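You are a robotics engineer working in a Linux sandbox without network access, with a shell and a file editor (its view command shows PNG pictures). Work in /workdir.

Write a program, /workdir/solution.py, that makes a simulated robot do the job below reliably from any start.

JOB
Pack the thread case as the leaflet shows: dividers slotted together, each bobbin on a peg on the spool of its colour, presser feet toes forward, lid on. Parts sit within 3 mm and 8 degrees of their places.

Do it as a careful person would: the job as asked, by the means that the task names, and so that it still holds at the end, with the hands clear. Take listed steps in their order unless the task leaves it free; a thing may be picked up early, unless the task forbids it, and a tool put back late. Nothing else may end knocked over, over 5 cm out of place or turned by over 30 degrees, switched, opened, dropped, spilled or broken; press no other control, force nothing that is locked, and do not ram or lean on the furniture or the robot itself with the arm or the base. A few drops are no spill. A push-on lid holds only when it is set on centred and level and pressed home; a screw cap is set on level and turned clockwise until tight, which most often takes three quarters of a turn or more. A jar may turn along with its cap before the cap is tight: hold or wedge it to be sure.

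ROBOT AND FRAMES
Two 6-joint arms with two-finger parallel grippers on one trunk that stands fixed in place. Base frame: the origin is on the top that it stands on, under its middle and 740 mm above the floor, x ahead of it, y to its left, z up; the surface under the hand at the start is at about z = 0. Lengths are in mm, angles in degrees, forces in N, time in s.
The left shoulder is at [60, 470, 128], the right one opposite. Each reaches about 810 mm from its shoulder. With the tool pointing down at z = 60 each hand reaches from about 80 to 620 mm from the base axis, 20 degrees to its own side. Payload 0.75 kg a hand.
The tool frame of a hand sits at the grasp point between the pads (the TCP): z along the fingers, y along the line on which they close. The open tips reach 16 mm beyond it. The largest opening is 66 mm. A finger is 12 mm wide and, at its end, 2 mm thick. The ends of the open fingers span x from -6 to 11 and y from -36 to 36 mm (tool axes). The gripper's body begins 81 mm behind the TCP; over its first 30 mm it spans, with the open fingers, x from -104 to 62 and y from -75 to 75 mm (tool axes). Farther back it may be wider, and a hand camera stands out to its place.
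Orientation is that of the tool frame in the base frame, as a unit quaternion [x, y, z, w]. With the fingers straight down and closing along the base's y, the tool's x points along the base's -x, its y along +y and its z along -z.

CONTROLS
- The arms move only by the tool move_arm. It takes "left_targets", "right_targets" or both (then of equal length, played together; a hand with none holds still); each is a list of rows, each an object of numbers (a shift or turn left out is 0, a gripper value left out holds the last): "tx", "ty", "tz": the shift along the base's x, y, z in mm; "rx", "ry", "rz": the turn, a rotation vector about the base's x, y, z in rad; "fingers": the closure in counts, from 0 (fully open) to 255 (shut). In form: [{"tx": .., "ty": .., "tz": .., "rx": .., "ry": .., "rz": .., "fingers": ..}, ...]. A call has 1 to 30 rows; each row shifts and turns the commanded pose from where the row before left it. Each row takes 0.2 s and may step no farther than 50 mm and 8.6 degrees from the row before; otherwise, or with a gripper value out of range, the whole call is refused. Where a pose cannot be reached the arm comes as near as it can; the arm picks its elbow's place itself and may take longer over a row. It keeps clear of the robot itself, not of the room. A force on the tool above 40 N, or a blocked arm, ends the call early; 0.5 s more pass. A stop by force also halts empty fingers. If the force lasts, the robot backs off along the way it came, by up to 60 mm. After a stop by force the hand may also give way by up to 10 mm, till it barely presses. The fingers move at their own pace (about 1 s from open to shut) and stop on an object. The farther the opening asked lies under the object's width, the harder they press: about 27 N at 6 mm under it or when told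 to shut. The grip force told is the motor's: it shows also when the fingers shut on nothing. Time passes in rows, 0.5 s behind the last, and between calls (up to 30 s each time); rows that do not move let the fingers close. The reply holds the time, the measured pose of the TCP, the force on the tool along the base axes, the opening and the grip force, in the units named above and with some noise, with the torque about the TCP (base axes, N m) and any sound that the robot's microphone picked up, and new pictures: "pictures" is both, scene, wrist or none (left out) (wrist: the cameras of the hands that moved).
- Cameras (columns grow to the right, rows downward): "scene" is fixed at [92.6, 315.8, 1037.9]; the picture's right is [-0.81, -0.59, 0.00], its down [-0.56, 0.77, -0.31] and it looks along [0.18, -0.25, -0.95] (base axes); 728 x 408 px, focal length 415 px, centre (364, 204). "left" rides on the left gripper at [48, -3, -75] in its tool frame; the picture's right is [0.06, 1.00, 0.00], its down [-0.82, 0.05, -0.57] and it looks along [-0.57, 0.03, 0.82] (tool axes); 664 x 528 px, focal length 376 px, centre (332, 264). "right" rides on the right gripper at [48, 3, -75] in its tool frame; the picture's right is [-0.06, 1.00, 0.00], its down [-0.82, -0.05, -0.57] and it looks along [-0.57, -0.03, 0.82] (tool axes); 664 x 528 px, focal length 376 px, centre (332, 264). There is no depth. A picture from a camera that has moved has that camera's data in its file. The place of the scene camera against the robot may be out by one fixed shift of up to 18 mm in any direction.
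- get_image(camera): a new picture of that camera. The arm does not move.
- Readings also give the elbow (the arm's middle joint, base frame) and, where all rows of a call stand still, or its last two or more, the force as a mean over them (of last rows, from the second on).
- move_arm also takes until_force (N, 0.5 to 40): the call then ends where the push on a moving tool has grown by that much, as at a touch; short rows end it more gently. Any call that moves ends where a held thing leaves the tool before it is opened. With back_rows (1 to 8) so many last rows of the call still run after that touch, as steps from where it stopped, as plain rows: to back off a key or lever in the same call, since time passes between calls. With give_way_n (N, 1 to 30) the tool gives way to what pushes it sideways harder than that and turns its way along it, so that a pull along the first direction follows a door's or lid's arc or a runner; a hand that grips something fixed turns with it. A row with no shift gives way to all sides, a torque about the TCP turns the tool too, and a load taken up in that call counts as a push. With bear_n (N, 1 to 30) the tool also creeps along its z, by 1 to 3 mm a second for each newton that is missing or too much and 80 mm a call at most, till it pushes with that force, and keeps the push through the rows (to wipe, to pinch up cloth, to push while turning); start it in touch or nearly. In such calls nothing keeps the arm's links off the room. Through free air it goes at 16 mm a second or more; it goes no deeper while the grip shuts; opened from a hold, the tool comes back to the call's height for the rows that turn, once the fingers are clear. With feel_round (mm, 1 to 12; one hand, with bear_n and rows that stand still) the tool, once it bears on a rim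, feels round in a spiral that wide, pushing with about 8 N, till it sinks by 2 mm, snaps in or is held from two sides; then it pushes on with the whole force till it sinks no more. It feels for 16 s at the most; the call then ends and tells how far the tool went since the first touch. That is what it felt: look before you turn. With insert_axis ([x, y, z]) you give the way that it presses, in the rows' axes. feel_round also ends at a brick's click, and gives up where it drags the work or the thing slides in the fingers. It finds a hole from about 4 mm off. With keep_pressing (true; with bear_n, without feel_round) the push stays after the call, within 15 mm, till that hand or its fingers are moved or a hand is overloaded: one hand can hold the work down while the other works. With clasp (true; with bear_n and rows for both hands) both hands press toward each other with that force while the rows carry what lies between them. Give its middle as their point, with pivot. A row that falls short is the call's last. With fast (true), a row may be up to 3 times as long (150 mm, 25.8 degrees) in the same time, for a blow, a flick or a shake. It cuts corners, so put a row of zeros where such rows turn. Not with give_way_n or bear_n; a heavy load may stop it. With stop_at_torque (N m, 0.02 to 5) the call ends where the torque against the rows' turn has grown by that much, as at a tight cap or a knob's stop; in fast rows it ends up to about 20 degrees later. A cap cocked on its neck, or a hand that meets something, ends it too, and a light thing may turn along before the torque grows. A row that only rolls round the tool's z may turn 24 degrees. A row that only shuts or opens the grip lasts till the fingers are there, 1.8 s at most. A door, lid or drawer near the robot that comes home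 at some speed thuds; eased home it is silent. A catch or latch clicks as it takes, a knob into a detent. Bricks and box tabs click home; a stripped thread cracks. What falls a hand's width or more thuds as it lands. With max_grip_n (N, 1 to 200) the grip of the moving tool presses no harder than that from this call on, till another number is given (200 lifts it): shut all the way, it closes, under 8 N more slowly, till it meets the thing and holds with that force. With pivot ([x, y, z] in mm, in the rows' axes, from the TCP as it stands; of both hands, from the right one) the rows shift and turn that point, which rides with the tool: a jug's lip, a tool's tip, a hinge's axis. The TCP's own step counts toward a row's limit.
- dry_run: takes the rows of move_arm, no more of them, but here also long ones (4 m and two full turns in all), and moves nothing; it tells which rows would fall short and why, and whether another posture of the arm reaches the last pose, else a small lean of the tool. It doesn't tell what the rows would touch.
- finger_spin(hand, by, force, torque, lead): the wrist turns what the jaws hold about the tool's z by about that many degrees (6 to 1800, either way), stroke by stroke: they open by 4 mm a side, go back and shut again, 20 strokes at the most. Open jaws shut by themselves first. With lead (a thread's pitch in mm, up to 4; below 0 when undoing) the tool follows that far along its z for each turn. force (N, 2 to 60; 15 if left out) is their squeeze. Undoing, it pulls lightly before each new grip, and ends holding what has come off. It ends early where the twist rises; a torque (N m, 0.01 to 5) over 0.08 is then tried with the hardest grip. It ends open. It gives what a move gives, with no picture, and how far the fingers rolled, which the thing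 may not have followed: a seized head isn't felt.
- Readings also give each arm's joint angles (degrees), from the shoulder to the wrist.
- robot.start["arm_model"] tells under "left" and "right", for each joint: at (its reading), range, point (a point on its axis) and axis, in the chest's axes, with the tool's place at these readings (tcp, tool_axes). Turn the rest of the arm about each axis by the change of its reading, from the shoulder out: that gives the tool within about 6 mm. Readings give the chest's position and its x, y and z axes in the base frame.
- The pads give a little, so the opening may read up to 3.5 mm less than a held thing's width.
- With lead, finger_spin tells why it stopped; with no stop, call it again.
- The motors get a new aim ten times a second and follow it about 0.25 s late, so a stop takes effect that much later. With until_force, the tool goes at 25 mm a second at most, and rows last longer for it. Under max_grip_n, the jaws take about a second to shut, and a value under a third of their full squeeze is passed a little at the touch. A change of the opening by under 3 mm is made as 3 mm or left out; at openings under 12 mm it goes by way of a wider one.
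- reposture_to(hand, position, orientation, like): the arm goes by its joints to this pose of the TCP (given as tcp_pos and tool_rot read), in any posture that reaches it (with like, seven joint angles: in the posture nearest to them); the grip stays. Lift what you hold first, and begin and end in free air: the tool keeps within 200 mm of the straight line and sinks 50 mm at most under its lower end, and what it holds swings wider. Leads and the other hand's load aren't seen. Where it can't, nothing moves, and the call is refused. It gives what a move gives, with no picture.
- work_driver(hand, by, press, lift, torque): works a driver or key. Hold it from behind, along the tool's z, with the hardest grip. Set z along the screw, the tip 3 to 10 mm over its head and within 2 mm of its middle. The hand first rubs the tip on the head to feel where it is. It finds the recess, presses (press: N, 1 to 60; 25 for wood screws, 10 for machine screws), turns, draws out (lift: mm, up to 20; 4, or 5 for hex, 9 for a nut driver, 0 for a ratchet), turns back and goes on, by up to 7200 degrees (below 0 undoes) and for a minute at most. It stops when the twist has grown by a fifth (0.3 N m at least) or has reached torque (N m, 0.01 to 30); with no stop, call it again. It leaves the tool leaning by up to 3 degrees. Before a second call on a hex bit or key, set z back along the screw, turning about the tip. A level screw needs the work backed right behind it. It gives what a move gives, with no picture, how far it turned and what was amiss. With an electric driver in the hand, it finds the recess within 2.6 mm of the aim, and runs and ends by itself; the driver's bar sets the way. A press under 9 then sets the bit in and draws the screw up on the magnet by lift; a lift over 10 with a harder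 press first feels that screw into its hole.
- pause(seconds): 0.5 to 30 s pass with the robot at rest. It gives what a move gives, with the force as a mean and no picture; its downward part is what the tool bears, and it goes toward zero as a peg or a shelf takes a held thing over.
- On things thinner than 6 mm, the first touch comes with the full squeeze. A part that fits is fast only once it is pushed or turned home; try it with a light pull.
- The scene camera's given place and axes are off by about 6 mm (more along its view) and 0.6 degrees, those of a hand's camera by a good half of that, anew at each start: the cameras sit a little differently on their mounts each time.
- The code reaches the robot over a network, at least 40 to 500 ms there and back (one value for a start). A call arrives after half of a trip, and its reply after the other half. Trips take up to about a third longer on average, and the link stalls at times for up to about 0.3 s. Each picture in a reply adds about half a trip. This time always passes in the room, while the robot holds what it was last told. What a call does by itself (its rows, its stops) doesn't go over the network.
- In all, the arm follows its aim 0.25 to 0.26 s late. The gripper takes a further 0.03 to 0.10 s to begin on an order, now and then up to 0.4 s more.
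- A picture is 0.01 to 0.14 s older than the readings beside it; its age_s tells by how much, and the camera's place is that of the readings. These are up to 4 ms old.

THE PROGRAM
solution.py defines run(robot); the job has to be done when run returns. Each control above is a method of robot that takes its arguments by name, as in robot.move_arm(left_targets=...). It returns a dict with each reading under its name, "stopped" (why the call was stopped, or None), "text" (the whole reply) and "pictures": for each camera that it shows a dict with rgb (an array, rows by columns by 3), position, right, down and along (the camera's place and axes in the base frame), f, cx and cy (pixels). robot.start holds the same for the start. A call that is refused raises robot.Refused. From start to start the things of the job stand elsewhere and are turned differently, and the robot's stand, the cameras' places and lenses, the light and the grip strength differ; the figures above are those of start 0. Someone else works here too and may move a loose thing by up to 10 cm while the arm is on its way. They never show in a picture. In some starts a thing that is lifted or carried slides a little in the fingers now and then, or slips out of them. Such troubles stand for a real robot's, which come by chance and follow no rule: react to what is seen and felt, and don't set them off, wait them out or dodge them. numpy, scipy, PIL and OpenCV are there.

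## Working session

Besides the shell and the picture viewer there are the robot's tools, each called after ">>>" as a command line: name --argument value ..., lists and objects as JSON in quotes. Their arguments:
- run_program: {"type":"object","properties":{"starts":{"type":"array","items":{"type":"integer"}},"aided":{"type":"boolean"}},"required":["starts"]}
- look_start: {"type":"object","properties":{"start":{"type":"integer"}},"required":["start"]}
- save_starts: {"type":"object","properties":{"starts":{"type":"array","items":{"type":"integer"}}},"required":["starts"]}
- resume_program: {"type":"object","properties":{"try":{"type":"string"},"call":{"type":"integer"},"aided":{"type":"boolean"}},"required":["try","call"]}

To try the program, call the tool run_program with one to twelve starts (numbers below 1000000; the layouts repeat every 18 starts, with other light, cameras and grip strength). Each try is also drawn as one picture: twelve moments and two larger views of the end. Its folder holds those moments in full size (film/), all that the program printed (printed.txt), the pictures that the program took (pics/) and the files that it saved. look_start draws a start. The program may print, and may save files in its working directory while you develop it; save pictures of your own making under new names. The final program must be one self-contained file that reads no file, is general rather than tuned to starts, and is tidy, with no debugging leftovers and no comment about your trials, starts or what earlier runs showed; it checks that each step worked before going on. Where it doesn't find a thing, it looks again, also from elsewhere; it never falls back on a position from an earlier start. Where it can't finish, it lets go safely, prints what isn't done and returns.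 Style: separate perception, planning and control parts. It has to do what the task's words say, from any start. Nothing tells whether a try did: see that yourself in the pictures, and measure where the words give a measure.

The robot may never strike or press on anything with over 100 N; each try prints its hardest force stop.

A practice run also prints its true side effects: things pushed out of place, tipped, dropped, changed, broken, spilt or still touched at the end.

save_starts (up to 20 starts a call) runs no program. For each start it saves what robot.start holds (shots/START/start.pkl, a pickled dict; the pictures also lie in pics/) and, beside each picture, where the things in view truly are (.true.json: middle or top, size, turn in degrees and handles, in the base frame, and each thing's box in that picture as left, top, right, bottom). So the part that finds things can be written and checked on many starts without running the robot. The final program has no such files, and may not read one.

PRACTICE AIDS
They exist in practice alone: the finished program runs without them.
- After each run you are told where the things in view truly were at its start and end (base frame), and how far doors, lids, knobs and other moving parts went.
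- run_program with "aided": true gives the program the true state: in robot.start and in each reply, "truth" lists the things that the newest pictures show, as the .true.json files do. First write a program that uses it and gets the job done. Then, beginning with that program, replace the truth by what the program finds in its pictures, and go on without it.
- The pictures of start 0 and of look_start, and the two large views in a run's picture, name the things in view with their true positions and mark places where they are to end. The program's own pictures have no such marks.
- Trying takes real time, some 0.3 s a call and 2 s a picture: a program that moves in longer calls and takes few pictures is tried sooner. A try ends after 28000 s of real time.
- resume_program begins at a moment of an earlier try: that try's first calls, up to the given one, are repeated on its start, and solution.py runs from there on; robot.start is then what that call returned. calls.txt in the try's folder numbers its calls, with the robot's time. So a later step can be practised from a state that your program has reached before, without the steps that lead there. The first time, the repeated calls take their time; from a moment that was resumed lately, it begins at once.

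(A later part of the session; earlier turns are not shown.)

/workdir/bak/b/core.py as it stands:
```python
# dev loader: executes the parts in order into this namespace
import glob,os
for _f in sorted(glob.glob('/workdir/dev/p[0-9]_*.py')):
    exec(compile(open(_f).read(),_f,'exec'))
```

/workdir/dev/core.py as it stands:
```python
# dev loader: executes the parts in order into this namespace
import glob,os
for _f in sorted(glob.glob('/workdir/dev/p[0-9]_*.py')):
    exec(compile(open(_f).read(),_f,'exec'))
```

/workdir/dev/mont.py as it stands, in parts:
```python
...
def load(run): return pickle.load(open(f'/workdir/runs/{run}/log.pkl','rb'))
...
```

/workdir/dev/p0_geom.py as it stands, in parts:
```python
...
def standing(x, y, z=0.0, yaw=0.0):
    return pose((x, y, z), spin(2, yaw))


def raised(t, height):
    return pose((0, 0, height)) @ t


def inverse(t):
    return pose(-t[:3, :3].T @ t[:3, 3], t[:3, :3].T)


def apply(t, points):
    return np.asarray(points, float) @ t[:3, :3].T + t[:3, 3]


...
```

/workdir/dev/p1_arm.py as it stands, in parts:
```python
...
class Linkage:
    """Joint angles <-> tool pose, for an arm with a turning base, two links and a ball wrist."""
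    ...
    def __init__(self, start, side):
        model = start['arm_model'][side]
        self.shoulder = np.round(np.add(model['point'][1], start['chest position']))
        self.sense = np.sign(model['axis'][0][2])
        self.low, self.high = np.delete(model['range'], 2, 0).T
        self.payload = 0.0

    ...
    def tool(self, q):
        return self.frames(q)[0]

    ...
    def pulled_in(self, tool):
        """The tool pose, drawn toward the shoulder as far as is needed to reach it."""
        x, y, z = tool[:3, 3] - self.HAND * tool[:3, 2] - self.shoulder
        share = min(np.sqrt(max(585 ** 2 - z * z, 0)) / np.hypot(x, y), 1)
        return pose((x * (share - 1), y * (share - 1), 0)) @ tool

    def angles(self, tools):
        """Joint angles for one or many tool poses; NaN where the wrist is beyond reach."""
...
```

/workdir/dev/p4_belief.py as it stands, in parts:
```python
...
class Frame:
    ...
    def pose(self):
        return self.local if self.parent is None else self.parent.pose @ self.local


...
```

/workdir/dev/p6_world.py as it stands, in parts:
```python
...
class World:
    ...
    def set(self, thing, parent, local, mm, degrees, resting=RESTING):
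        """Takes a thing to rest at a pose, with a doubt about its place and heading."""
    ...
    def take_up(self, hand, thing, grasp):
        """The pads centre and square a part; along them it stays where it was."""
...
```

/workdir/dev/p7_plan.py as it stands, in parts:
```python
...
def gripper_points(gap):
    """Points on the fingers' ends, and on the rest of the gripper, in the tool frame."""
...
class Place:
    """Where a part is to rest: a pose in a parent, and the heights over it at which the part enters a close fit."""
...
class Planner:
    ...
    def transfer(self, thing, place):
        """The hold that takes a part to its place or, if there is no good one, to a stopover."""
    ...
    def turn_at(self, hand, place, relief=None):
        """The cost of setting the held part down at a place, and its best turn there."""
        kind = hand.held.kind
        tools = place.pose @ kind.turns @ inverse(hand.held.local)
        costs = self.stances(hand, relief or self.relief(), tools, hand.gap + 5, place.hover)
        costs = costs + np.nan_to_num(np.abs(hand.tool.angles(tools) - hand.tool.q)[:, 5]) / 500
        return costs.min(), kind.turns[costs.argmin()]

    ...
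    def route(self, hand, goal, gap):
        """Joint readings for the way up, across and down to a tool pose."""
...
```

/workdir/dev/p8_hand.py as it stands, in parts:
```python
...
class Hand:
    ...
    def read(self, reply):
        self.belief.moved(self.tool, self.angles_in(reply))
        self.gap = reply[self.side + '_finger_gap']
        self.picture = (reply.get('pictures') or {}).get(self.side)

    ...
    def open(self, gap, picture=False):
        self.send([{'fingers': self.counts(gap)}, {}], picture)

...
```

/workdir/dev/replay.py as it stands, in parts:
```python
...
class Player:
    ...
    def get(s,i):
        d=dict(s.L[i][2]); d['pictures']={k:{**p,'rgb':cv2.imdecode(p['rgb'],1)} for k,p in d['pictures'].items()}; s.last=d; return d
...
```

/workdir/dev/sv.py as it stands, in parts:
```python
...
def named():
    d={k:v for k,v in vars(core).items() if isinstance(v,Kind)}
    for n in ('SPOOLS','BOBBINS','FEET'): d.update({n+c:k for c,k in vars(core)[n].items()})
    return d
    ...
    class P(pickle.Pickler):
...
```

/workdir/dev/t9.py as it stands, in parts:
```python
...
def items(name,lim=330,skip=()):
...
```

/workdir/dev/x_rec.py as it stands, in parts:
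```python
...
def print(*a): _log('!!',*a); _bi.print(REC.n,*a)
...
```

>>> run_program --starts '[43,45,47,51]' --aided true

```text
start 43: the program ran to its end; ended at 396 s after 130 calls; force stops 0; side effects: case peg1 is still touched; picture: runs/017_start43/film.png
truly, at the start (base frame, mm): thread case middle [302.0, 35.0, 15.0], turned 180.0 degrees; long divider middle [471.0, 375.0, 22.0], turned -94.0 degrees; short divider middle [391.0, 380.0, 22.0], turned -94.0 degrees; short divider middle [431.0, 378.0, 22.0], turned -94.0 degrees; red spool middle [395.0, 253.0, 29.0], turned -85.0 degrees; bobbin peg middle [489.0, -106.0, 19.0], turned 76.0 degrees; red bobbin middle [303.0, 264.0, 30.0], turned -68.0 degrees; teal spool middle [297.0, 180.0, 29.0], turned 42.0 degrees; bobbin peg middle [633.0, 311.0, 19.0], turned -44.0 degrees; teal bobbin middle [260.0, 372.0, 30.0], turned -68.0 degrees; purple spool middle [275.0, 499.0, 29.0], turned -106.0 degrees; bobbin peg middle [420.0, 150.0, 19.0], turned 4.0 degrees; purple bobbin middle [282.0, 318.0, 30.0], turned -68.0 degrees; foot block middle [329.0, -103.0, 19.0], turned 174.0 degrees; gold presser foot middle [414.0, -116.0, 19.0], turned 1.0 degrees; white presser foot middle [203.0, -180.0, 19.0], turned -172.0 degrees
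truly, at the end (base frame, mm): thread case middle [303.0, 34.0, 15.0], turned 179.0 degrees; long divider middle [303.0, 34.0, 18.0], turned 179.0 degrees; short divider middle [336.0, 33.0, 18.0], turned -90.0 degrees; short divider middle [268.0, 34.0, 18.0], turned 89.0 degrees; red spool middle [370.0, 3.0, 35.0], turned 5.0 degrees; bobbin peg middle [489.0, -106.0, 19.0], turned 76.0 degrees; red bobbin middle [303.0, 264.0, 30.0], turned -68.0 degrees; teal spool middle [303.0, 3.0, 35.0], turned 26.0 degrees; bobbin peg middle [634.0, 311.0, 117.0], turned -43.0 degrees; teal bobbin middle [260.0, 372.0, 30.0], turned -68.0 degrees; purple spool middle [235.0, 3.0, 35.0], turned 177.0 degrees; bobbin peg middle [420.0, 150.0, 19.0], turned 4.0 degrees; purple bobbin middle [282.0, 318.0, 30.0], turned -68.0 degrees; foot block middle [329.0, -103.0, 19.0], turned 174.0 degrees; gold presser foot middle [414.0, -116.0, 19.0], turned 1.0 degrees; white presser foot middle [203.0, -180.0, 19.0], turned -172.0 degrees
121 the left arm does not reach
123 the left arm does not reach
125 the left arm does not reach
126 the left arm does not reach
127 the left arm does not reach
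128 the left arm does not reach
129 the left arm does not reach
130 ts place') | <run_path>.Setback: the peg could not be put in its place
130 pics 48 cpu 80 real 552

start 45: the program ran to its end; ended at 400 s after 157 calls; force stops 0; side effects: case peg0 is still touched; picture: runs/017_start45/film.png
truly, at the start (base frame, mm): thread case middle [348.0, 50.0, 15.0], turned -90.0 degrees; long divider middle [501.0, 332.0, 22.0], turned -80.0 degrees; short divider middle [422.0, 318.0, 22.0], turned -80.0 degrees; short divider middle [461.0, 325.0, 22.0], turned -80.0 degrees; red spool middle [112.0, 187.0, 29.0], turned 73.0 degrees; bobbin peg middle [459.0, -71.0, 19.0], turned 68.0 degrees; red bobbin middle [268.0, 252.0, 30.0], turned -90.0 degrees; teal spool middle [353.0, 328.0, 29.0], turned -78.0 degrees; bobbin peg middle [173.0, 117.0, 19.0], turned 145.0 degrees; teal bobbin middle [268.0, 368.0, 30.0], turned -90.0 degrees; purple spool middle [172.0, 347.0, 29.0], turned 157.0 degrees; bobbin peg middle [444.0, 194.0, 19.0], turned -42.0 degrees; purple bobbin middle [268.0, 310.0, 30.0], turned -90.0 degrees; foot block middle [307.0, -256.0, 19.0], turned -67.0 degrees; gold presser foot middle [247.0, 85.0, 19.0], turned -178.0 degrees; white presser foot middle [334.0, 213.0, 19.0], turned 178.0 degrees
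truly, at the end (base frame, mm): thread case middle [348.0, 50.0, 15.0], turned -90.0 degrees; long divider middle [348.0, 50.0, 18.0], turned -90.0 degrees; short divider middle [349.0, 17.0, 18.0], turned 180.0 degrees; short divider middle [348.0, 84.0, 18.0], turned 180.0 degrees; red spool middle [379.0, 117.0, 35.0], turned 102.0 degrees; bobbin peg middle [381.0, -19.0, 123.0], turned 84.0 degrees; red bobbin middle [268.0, 252.0, 30.0], turned -90.0 degrees; teal spool middle [379.0, 49.0, 35.0], turned -108.0 degrees; bobbin peg middle [173.0, 117.0, 19.0], turned 145.0 degrees; teal bobbin middle [268.0, 368.0, 30.0], turned -90.0 degrees; purple spool middle [379.0, -16.0, 35.0], turned 53.0 degrees; bobbin peg middle [444.0, 194.0, 19.0], turned -42.0 degrees; purple bobbin middle [268.0, 310.0, 30.0], turned -90.0 degrees; foot block middle [307.0, -256.0, 19.0], turned -67.0 degrees; gold presser foot middle [247.0, 85.0, 19.0], turned -178.0 degrees; white presser foot middle [334.0, 213.0, 19.0], turned 178.0 degrees
98 the left arm stopped: out of reach
136 the peg does not go home
150 the peg does not go home
152 the right arm does not reach
153 the right arm does not reach
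154 the right arm does not reach
155 the right arm does not reach
156 the right arm does not reach
157 ts place') | <run_path>.Setback: the peg could not be put in its place
157 pics 54 cpu 94 real 609

start 47: the program ran to its end; ended at 336 s after 100 calls; force stops 0; side effects: none; picture: runs/017_start47/film.png
truly, at the start (base frame, mm): thread case middle [235.0, -126.0, 15.0], turned -7.0 degrees; long divider middle [436.0, 226.0, 22.0], turned -96.0 degrees; short divider middle [356.0, 234.0, 22.0], turned -96.0 degrees; short divider middle [396.0, 230.0, 22.0], turned -96.0 degrees; red spool middle [444.0, 379.0, 29.0], turned -137.0 degrees; bobbin peg middle [266.0, 249.0, 19.0], turned -168.0 degrees; red bobbin middle [203.0, 143.0, 30.0], turned -72.0 degrees; teal spool middle [211.0, 15.0, 29.0], turned -171.0 degrees; bobbin peg middle [297.0, 44.0, 19.0], turned 119.0 degrees; teal bobbin middle [168.0, 253.0, 30.0], turned -72.0 degrees; purple spool middle [362.0, 28.0, 29.0], turned -30.0 degrees; bobbin peg middle [427.0, 67.0, 19.0], turned 137.0 degrees; purple bobbin middle [185.0, 198.0, 30.0], turned -72.0 degrees; foot block middle [229.0, -343.0, 19.0], turned 98.0 degrees; gold presser foot middle [200.0, -443.0, 19.0], turned 113.0 degrees; white presser foot middle [127.0, -270.0, 19.0], turned 106.0 degrees
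truly, at the end (base frame, mm): thread case middle [235.0, -126.0, 15.0], turned -7.0 degrees; long divider middle [436.0, 226.0, 22.0], turned -96.0 degrees; short divider middle [356.0, 234.0, 22.0], turned -96.0 degrees; short divider middle [396.0, 230.0, 22.0], turned -96.0 degrees; red spool middle [444.0, 379.0, 29.0], turned -137.0 degrees; bobbin peg middle [266.0, 249.0, 19.0], turned -168.0 degrees; red bobbin middle [203.0, 143.0, 30.0], turned -72.0 degrees; teal spool middle [211.0, 15.0, 29.0], turned -171.0 degrees; bobbin peg middle [297.0, 44.0, 19.0], turned 119.0 degrees; teal bobbin middle [168.0, 253.0, 30.0], turned -72.0 degrees; purple spool middle [362.0, 28.0, 29.0], turned -30.0 degrees; bobbin peg middle [427.0, 67.0, 19.0], turned 137.0 degrees; purple bobbin middle [185.0, 198.0, 30.0], turned -72.0 degrees; foot block middle [232.0, -153.0, 25.0], turned 173.0 degrees; gold presser foot middle [200.0, -443.0, 19.0], turned 113.0 degrees; white presser foot middle [127.0, -270.0, 19.0], turned 106.0 degrees
48 the oil bottle does not go home
59 the pin tin is not where it was
75 the gold foot is not where it was
79 the gold foot is not where it was
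83 the gold foot is not where it was
87 the gold foot is not where it was
91 the gold foot is not where it was
95 the gold foot is not where it was
99 the gold foot is not where it was
100 ce') | <run_path>.Setback: the gold foot could not be put in its place
100 pics 56 cpu 157 real 548

start 51: the program ran to its end; ended at 501 s after 206 calls; force stops 0; side effects: none; picture: runs/017_start51/film.png
truly, at the start (base frame, mm): thread case middle [348.0, -50.0, 15.0], turned -90.0 degrees; long divider middle [493.0, 253.0, 22.0], turned -87.0 degrees; short divider middle [413.0, 249.0, 22.0], turned -87.0 degrees; short divider middle [453.0, 251.0, 22.0], turned -87.0 degrees; red spool middle [144.0, -32.0, 29.0], turned 54.0 degrees; bobbin peg middle [366.0, -230.0, 19.0], turned -52.0 degrees; red bobbin middle [160.0, 144.0, 30.0], turned -99.0 degrees; teal spool middle [335.0, 192.0, 29.0], turned -118.0 degrees; bobbin peg middle [422.0, 125.0, 19.0], turned -132.0 degrees; teal bobbin middle [178.0, 258.0, 30.0], turned -99.0 degrees; purple spool middle [319.0, 295.0, 29.0], turned 55.0 degrees; bobbin peg middle [492.0, -184.0, 19.0], turned 74.0 degrees; purple bobbin middle [169.0, 201.0, 30.0], turned -99.0 degrees; foot block middle [269.0, -389.0, 19.0], turned 137.0 degrees; gold presser foot middle [310.0, -269.0, 19.0], turned 110.0 degrees; white presser foot middle [354.0, -184.0, 19.0], turned -105.0 degrees
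truly, at the end (base frame, mm): thread case middle [348.0, -50.0, 15.0], turned -90.0 degrees; long divider middle [493.0, 253.0, 22.0], turned -87.0 degrees; short divider middle [413.0, 249.0, 22.0], turned -87.0 degrees; short divider middle [453.0, 251.0, 22.0], turned -87.0 degrees; red spool middle [378.0, 16.0, 35.0], turned 11.0 degrees; bobbin peg middle [379.0, -50.0, 67.0], turned -38.0 degrees; red bobbin middle [378.0, 17.0, 79.0], turned -133.0 degrees; teal spool middle [379.0, -50.0, 35.0], turned -103.0 degrees; teal bobbin middle [378.0, -50.0, 79.0], turned -41.0 degrees; purple spool middle [380.0, -117.0, 35.0], turned 84.0 degrees; bobbin peg middle [380.0, -117.0, 67.0], turned 92.0 degrees; purple bobbin middle [380.0, -116.0, 79.0], turned -150.0 degrees; foot block middle [269.0, -389.0, 19.0], turned 137.0 degrees; gold presser foot middle [310.0, -269.0, 19.0], turned 110.0 degrees; white presser foot middle [354.0, -184.0, 19.0], turned -105.0 degrees; black presser foot middle [282.0, -210.0, 19.0], turned 19.0 degrees
206 pics 71 cpu 99 real 760
```

```bash
cd /workdir/runs && cat > ../dev/lg <<'E'
#!/bin/bash
# lg RUN from to [grep -v pattern]
awk -v a=$2 -v b=$3 '$1>=a && $1<=b' /workdir/runs/$1/log.txt | grep -Ev "${4:-BRING}" | sed 's/  */ /g; s/-0\.0/0/g; s/\b0\.0/0/g; s/\b0\./\./g; s/ True//' | cut -c1-140
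E
chmod +x ../dev/lg; grep -h SCALES 017_*/log.txt; ../dev/lg 017_start43 118 123; echo; ../dev/lg 017_start45 96 99; ../dev/lg 017_start45 121 153; echo; ../dev/lg 017_start47 39 80 "settle|BRING|picked"
```

```text
130 SCALES peg -1.4 divider 0.5 divider 0.4 case -0.2 spool 0.5
157 SCALES case -0.2 divider 0.8 divider 0.6 spool 0.0 peg -0.8
100 SCALES block 0.2 tin 0.2 case 0.1 bottle 0.2
206 SCALES bobbin 1.3 spool 0.5 lid -0.5 case 0.3 peg -0.5
118 m peg .63 .94 w40 [.5 .3 -1.1 .4 0 0]
119 settle 0 [.7 -.5 1.3]
121 g miss [.9 -.4 -1.1] F [2.0 -.3 -5.2]
121 picked gap 19.9 [.9 -.9 1.5 -.2 -.2 0]
121 !! the left arm does not reach
123 g miss [.4 -.1 -.6] F [2.2 .2 -4.9]
123 !! the left arm does not reach

96 m purple spool .48 .67 w40 [-.8 -1.5 .5 -.5 .5 0]
97 m purple spool .45 .47 w40 [.1 0 .3 -.1 .2 .1]
98 !! the left arm stopped: out of reach
121 settle 1 [.1 -.6 -.6]
123 g miss [.3 -.3 -1.4] F [-1.2 -.4 -6.3]
123 picked gap 20.1 [-.2 0 .6 0 -.3 0]
124 m peg .31 .32 w33 [0 .3 .2 .7 .7 0]
124 m case .32 .55 w3 [.1 .4 -.3 .1 -.2 -.1]
124 m purple spool .38 .33 w15 [.1 -1.4 -.1 -.6 -.3 0]
124 true-est [-.1 -.4 -.1]
125 m peg .42 .42 w36 SHIFT .31>.42 v-.28 [-8.3 .4 -4.6 .7 15.7 -.2]
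125 m case .27 .52 w2 [.2 .6 .4 .1 0 0]
125 m purple spool .32 .41 w14 [-.1 0 .4 .1 0 0]
125 true-est [2.8 -.3 6.0]
127 settle 1 [.5 .4 -.4] [.5 .4 -.4]
128 g miss [.2 1.6 .9] F [2.0 1.9 3.8]
129 g miss [2.3 3.7 12.6] F [1.2 4.1 11.0]
133 settle 3 [1.1 .2 2.0] [1.1 .2 2.0]
134 g miss [.3 0 1.4] F [1.5 2.1 4.1]
135 g miss [4.3 3.4 12.4] F [2.5 6.4 12.8]
136 g miss [-.5 -.5 -2.7] F [-1.1 -.4 -4.9]
136 !! the peg does not go home
138 g miss [-.6 -.4 -2.1] F [-.1 -.5 -6.9]
139 m peg .54 .54 w32 SHIFT .39>.54 v0.4 [2.1 -.4 8.1 -.9 -2.5 .1]
139 m case .50 .54 w3 [.8 .3 -.7 -.2 -.2 -.1]
139 m purple spool .28 .25 w1 [-.2 -.1 .1 0 0 0]
139 true-est [.5 -.9 -1.6]
140 m peg .48 .41 w32 [-.1 0 -.2 .1 .1 0]
140 m case .47 .52 w2 [0 0 -.6 -.1 0 0]
140 m purple spool .30 .13 w5 [0 0 0 0 0 0]
140 true-est [.9 -.3 -2.0]
141 settle 0 [-.1 .5 .4] [-.1 .5 .4]
142 g miss [2.8 2.6 8.8] F [2.9 7.4 11.6]
143 wiggle miss [2.7 2.3 8.5] F [1.5 4.9 6.5]
147 settle 3 [0 1.1 -1.0] [0 1.1 -1.0]
148 g miss [2.5 2.3 8.5] F [3.2 7.6 11.2]
149 wiggle miss [3.3 .7 8.6] F [5.3 11.0 5.0]
150 g miss [1.4 -.6 -.3] F [-1.2 -3.0 -4.1]
150 !! the peg does not go home
152 g miss [-.6 -1.5 -1.9] F [-.5 -.9 -5.1]
152 !! the right arm does not reach
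153 !! the right arm does not reach

41 g miss [.7 .8 -.9] F [.6 .3 -7.0]
42 m oil bottle .32 .37 w35 [1.8 .1 0 .1 -.3 0]
42 m case .44 .56 w8 [-.1 .1 -.6 -.1 0 0]
43 m oil bottle .31 .43 w35 [0 0 0 0 0 0]
43 m case .43 .55 w7 [0 -.4 .1 -.1 0 0]
45 g miss [.8 .7 3.1] F [1.7 1.0 12.0]
47 g miss [-.2 1.8 3.1] F [-.4 2.8 9.1]
48 g miss [-.8 -.7 -2.3] F [-.6 -1.0 -5.9]
48 !! the oil bottle does not go home
50 g miss [-.4 -1.2 -2.0] F [-1.0 0 -5.7]
51 m oil bottle .30 .35 w35 [0 -.1 0 -.2 .2 0]
51 m case .44 .58 w7 [-.2 .1 0 0 0 0]
52 m oil bottle .33 .43 w35 [-.1 0 .2 0 -.1 0]
52 m case .42 .53 w7 [.2 -.4 0 -.1 0 0]
54 g miss [.6 0 3.0] F [.7 0 11.4]
57 m case .45 .64 w15 [-.2 .1 -.2 -.1 0 0]
57 m oil bottle .43 .44 w40 [.6 -.2 .9 .1 -.1 0]
57 put off [.7 .4 .1 .1 0]
57 PICK pin tin right cost .3 [19.4 -292.4 .1] grip [0 0 32.0] 1 lean 0 to case
58 m pin tin .40 .55 w40 [-.9 1.9 1.1 .1 -.4 0]
59 m pin tin False .28 02 w40 
59 !! the pin tin is not where it was
60 g miss [.2 -.2 -.1] F [0 -1.2 -6.0]
61 find pin tin 1 1.06 [(1.06, 18, -292, 0)]
62 find pin tin 1 .97 [(.97, 18, -292, 0)]
62 PICK pin tin right cost .3 [18.9 -292.1 .1] grip [0 0 32.0] 1 lean 0 to case
63 m pin tin .37 .55 w40 [-.1 .1 .4 -.1 -.5 -.1]
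64 m pin tin .28 05 w40 [.2 -.2 1.0 -.2 -.3 -.1]
67 g miss [.2 -.3 -.5] F [.5 .6 -5.8]
68 m pin tin .24 .12 w34 [-.2 .2 1.0 .3 -.1 0]
68 m case .47 .79 w1 [.3 -1.9 -1.9 -.3 .2 0]
69 m pin tin .25 .12 w34 [.1 0 0 0 -.1 0]
69 m case .50 .66 w1 [.1 .2 -.4 0 0 -.1]
71 g miss [.2 .1 5.4] F [-2.7 -2.7 13.1]
74 m case .48 .72 w1 [-.2 -.3 -.1 0 .1 .1]
74 m pin tin .57 .50 w40 [1.4 .5 .4 -.1 .1 0]
74 put off [1.4 -.7 0 .2 0]
74 PICK gold foot right cost 1.2 [201.7 -444.5 .7] grip [0 5.4 20.0] 0 lean 15 to foot block
75 m gold foot False .23 05 w40 
75 !! the gold foot is not where it was
76 g miss [.6 -.3 -1.3] F [-.6 -1.0 -5.8]
77 find gold foot 1 .65 [(.65, 203, -445, 0), (.27, 190, -451, 101), (.25, 191, -450, 119)]
78 find gold foot 1 .95 [(.95, 203, -445, 0)]
78 PICK gold foot right cost 1.2 [202.6 -445.0 .6] grip [0 5.4 20.0] 0 lean 15 to foot block
79 m gold foot False .22 03 w40 
79 !! the gold foot is not where it was
80 g miss [-.5 0 -.4] F [-.7 -.8 -5.7]
```

```bash
cd /workdir/dev && python - <<'E'
from replay import *
p=Player('017_start45'); print(p.L[98][2]['text'][:700].replace('\n',' | ')); print(p.start['arm_model']['left']['range'])
for n in (151,152): print(p.L[n][2]['right_joint angles'])
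p=Player('017_start43'); print(p.L[121][2]['left_joint angles'])
E
grep -h "PICK" ../runs/017_start43/log.txt | tail -1; grep "PICK purple" ../runs/017_start45/log.txt; python show.py 017_start47 .75 75:gold 59:tin; cp ../v/a.png ../v/b.png; python show.py 017_start45 .75 125:peg 140:peg; python - <<'E'
import cv2,numpy as np
a,b=cv2.imread('/workdir/v/a.png'),cv2.imread('/workdir/v/b.png'); h=min(len(a),len(b)); cv2.imwrite('/workdir/v/a.png',np.hstack([b[:h],a[:h]]))
E
```

```text
clock: 275.4 | left_tcp_pos: [172.9, 351.0, 52.6] | left_tool_rot: [0.953, 0.279, -0.114, 0.012] | left_ft_force: [-0.3, -2.4, 3.9] | left_wrist_torque: [0.12, 0.03, 0.07] | left_finger_gap: 56.1 | left_gripper_force: 0.1 | left_joint angles: [33.3, -21.2, 0.0, 148.6, 12.5, 60.7, -121.0] | left_elbow: [15.9, 498.8, 428.8] | left hand out of reach, approached as far as the arm can: row 3 (row 3: the arm would meet the robot's body; short by 5.0 mm and 0.0 degrees) | right_tcp_pos: [250.6, -561.3, 277.2] | right_tool_rot: [0.198, 0.98, -0.008, -0.015] | right_ft_force: [6.0, -1.4, 3.7] | right_wrist_torque: [0.02, 0.06, -0.13] | right_finger_gap: 66.0 | right_gripper_force: 0.0 | right_joint angles: [-24.4, -26.1, 0.0, 105.9
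[[-175.0, 175.0], [-104.0, 70.0], [0.0, 0.0], [2.0, 178.0], [-175.0, 175.0], [-105.0, 126.0], [-175.0, 175.0]]
[60.7, 32.0, 0.0, 70.6, -18.2, 65.5, -130.9]
[60.8, 30.7, 0.0, 66.3, -17.7, 71.1, -132.7]
[13.1, 43.5, 0.0, 56.3, 7.0, 67.9, 144.6]
115 PICK peg left cost 2.0 [630.2 309.3 1.7] grip [0.0 0.0 24.0] 1 lean 15 to red spool
95 PICK purple spool left cost 0.5 [173.3 346.5 2.1] grip [0.0 0.0 38.0] 1 lean 15 to case
100 PICK purple spool left cost 0.5 [173.0 346.2 2.0] grip [0.0 0.0 38.0] 1 lean 15 to case
```

View /workdir/v/a.png

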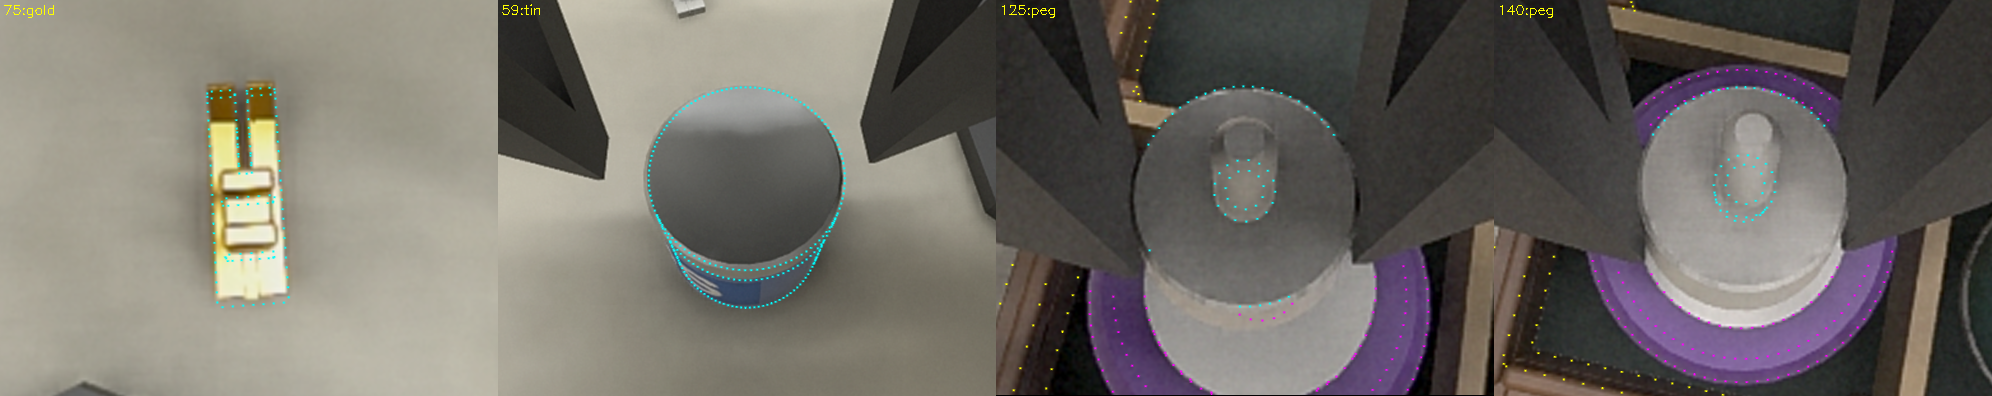

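```bash
cd /workdir/dev && cat > ck.py <<'E'
from sv import *
def ck(run,n):
    d=named(); d.update({k:v for k,v in vars(core).items() if isinstance(v,type)})
    class U(pickle.Unpickler):
        def persistent_load(s,k): return d.get(k)
    return U(open(f'/workdir/runs/{run}/ck{n:03d}.pkl','rb')).load()
E
python - <<'E'
from ck import *
rows=[]
for d in sorted(glob.glob('/workdir/runs/01[1-7]_*')):
    p=Player(d.split('/')[-1])
    for s in ('left','right'):
        L=Linkage(p.start,s); seen=set()
        for i,(nm,kw,r) in enumerate(p.L):
            if s+'_targets' in kw:
                q=np.delete(r[s+'_joint angles'],2); P=apply(L.tool(q),gripper_points(56)[1])-L.shoulder
                low=P[P[:,2]<40]; rows.append((np.hypot(*low[:,:2].T).min() if len(low) else 999,q[1],q[2],q[4],q[5],'reach' in r['text']))
R=np.array(rows); print(R[np.argsort(R[:,0])[:10]].round()); print(R[np.argsort(-R[:,2])[:5]].round()); print(R[R[:,-1]>0].round())
J=ck('017_start43',115); th=[t for t in J.pegs if t.pose[0,3]>600][0]; pl=Place(J.spools[0],standing(0,0,41.9),[16]); h=J.planner.transfer(th,pl); H=h.hand
p=Player('017_start43'); H.read(p.get(120)); J.world.take_up(H,th,h.grasp); H.read(p.get(121))
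c,turn=J.planner.turn_at(H,pl); g=raised(pl.pose@turn@inverse(th.local),45); print(c,H.tool.angles(g))
import traceback
try: J.planner.route(H,g,20)
except Setback: print(traceback.format_exc()[-600:])
e=H.linkage.pulled_in(raised(H.tool.pose,80)); print(H.tool.angles(e),H.linkage.angles(e),H.tool.errors[:6])
E
```

```text
Traceback (most recent call last):
  File "<stdin>", line 4, in <module>
  File "/workdir/dev/replay.py", line 38, in __init__
    s.n=0; s.start=s.get(0)
                   ~~~~~^^^
  File "/workdir/dev/replay.py", line 40, in get
    d=dict(s.L[i][2]); d['pictures']={k:{**p,'rgb':cv2.imdecode(p['rgb'],1)} for k,p in d['pictures'].items()}; s.last=d; return d
           ~~~^^^
IndexError: list index out of range
```

```bash
cd /workdir/dev && cat > t24.py <<'E'
from ck import *
rows=[]
for d in sorted(glob.glob('/workdir/runs/0*/rec00.pkl')):
    p=Player(d.split('/')[-2])
    for s in ('left','right'):
        L=Linkage(p.start,s) if 'arm_model' in p.start else None
        for i,(nm,kw,r) in enumerate(p.L):
            if L and s+'_targets' in kw:
                q=np.delete(r[s+'_joint angles'],2); P=apply(L.tool(q),gripper_points(56)[1])-L.shoulder
                low=P[P[:,2]<40]; rows.append((np.hypot(*low[:,:2].T).min() if len(low) else 999,q[1],q[2],q[4],q[5],'reach' in r['text']))
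R=np.array(rows); print(R[np.argsort(R[:,0])[:8]].round()); print(R[np.argsort(-R[:,2])[:4]].round()); print(R[R[:,-1]>0].round())
E
python t24.py; python - <<'E'
from ck import *
J=ck('017_start43',115); th=[t for t in J.pegs if t.pose[0,3]>600][0]; pl=Place(J.spools[0],standing(0,0,41.9),[16]); h=J.planner.transfer(th,pl); H=h.hand
p=Player('017_start43'); H.read(p.get(120)); J.world.take_up(H,th,h.grasp); H.read(p.get(121))
c,turn=J.planner.turn_at(H,pl); g=raised(pl.pose@turn@inverse(th.local),45); print(c,H.tool.angles(g))
import traceback
try: J.planner.route(H,g,20)
except Setback: print(traceback.format_exc()[-500:])
e=H.linkage.pulled_in(raised(H.tool.pose,80)); print(H.tool.angles(e),H.linkage.angles(e),H.tool.errors[:6])
E
```

```text
[[  91.  -21.  149.   61. -121.    1.]
 [  92.  -25.  145.   69.  134.    0.]
 [  93.  -19.  148.   60.  136.    0.]
 [  93.  -19.  148.   60.  136.    0.]
 [  93.  -26.  145.   68. -119.    0.]
 [  93.  -24.  145.   68.  134.    0.]
 [  95.  -19.  148.   60.  136.    0.]
 [ 100.  -28.  152.   52.   -2.    0.]]
[[100. -28. 152.  52.  -2.   0.]
 [100. -28. 152.  52.  -2.   0.]
 [102. -20. 149.  53. 105.   0.]
 [102. -21. 149.  53. 105.   0.]]
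[[  91.  -21.  149.   61. -121.    1.]]
inf [nan nan nan nan nan nan]
Traceback (most recent call last):
  File "<stdin>", line 6, in <module>
  File "/workdir/dev/p7_plan.py", line 218, in route
    (hand.line(ends[1], goal, 30) if lowest[1] < level else [])
     ~~~~~~~~~^^^^^^^^^^^^^^^^^^^
  File "/workdir/dev/p8_hand.py", line 100, in line
    raise Setback(f'the {self.side} arm does not reach')
core.Setback: the left arm does not reach

[ 13.1   41.91  43.74   6.48  81.88 146.58] [ 12.91  42.87  41.53   7.5   83.07 148.02] [-0.37  0.01 -0.14  1.08  0.11  1.11]
```

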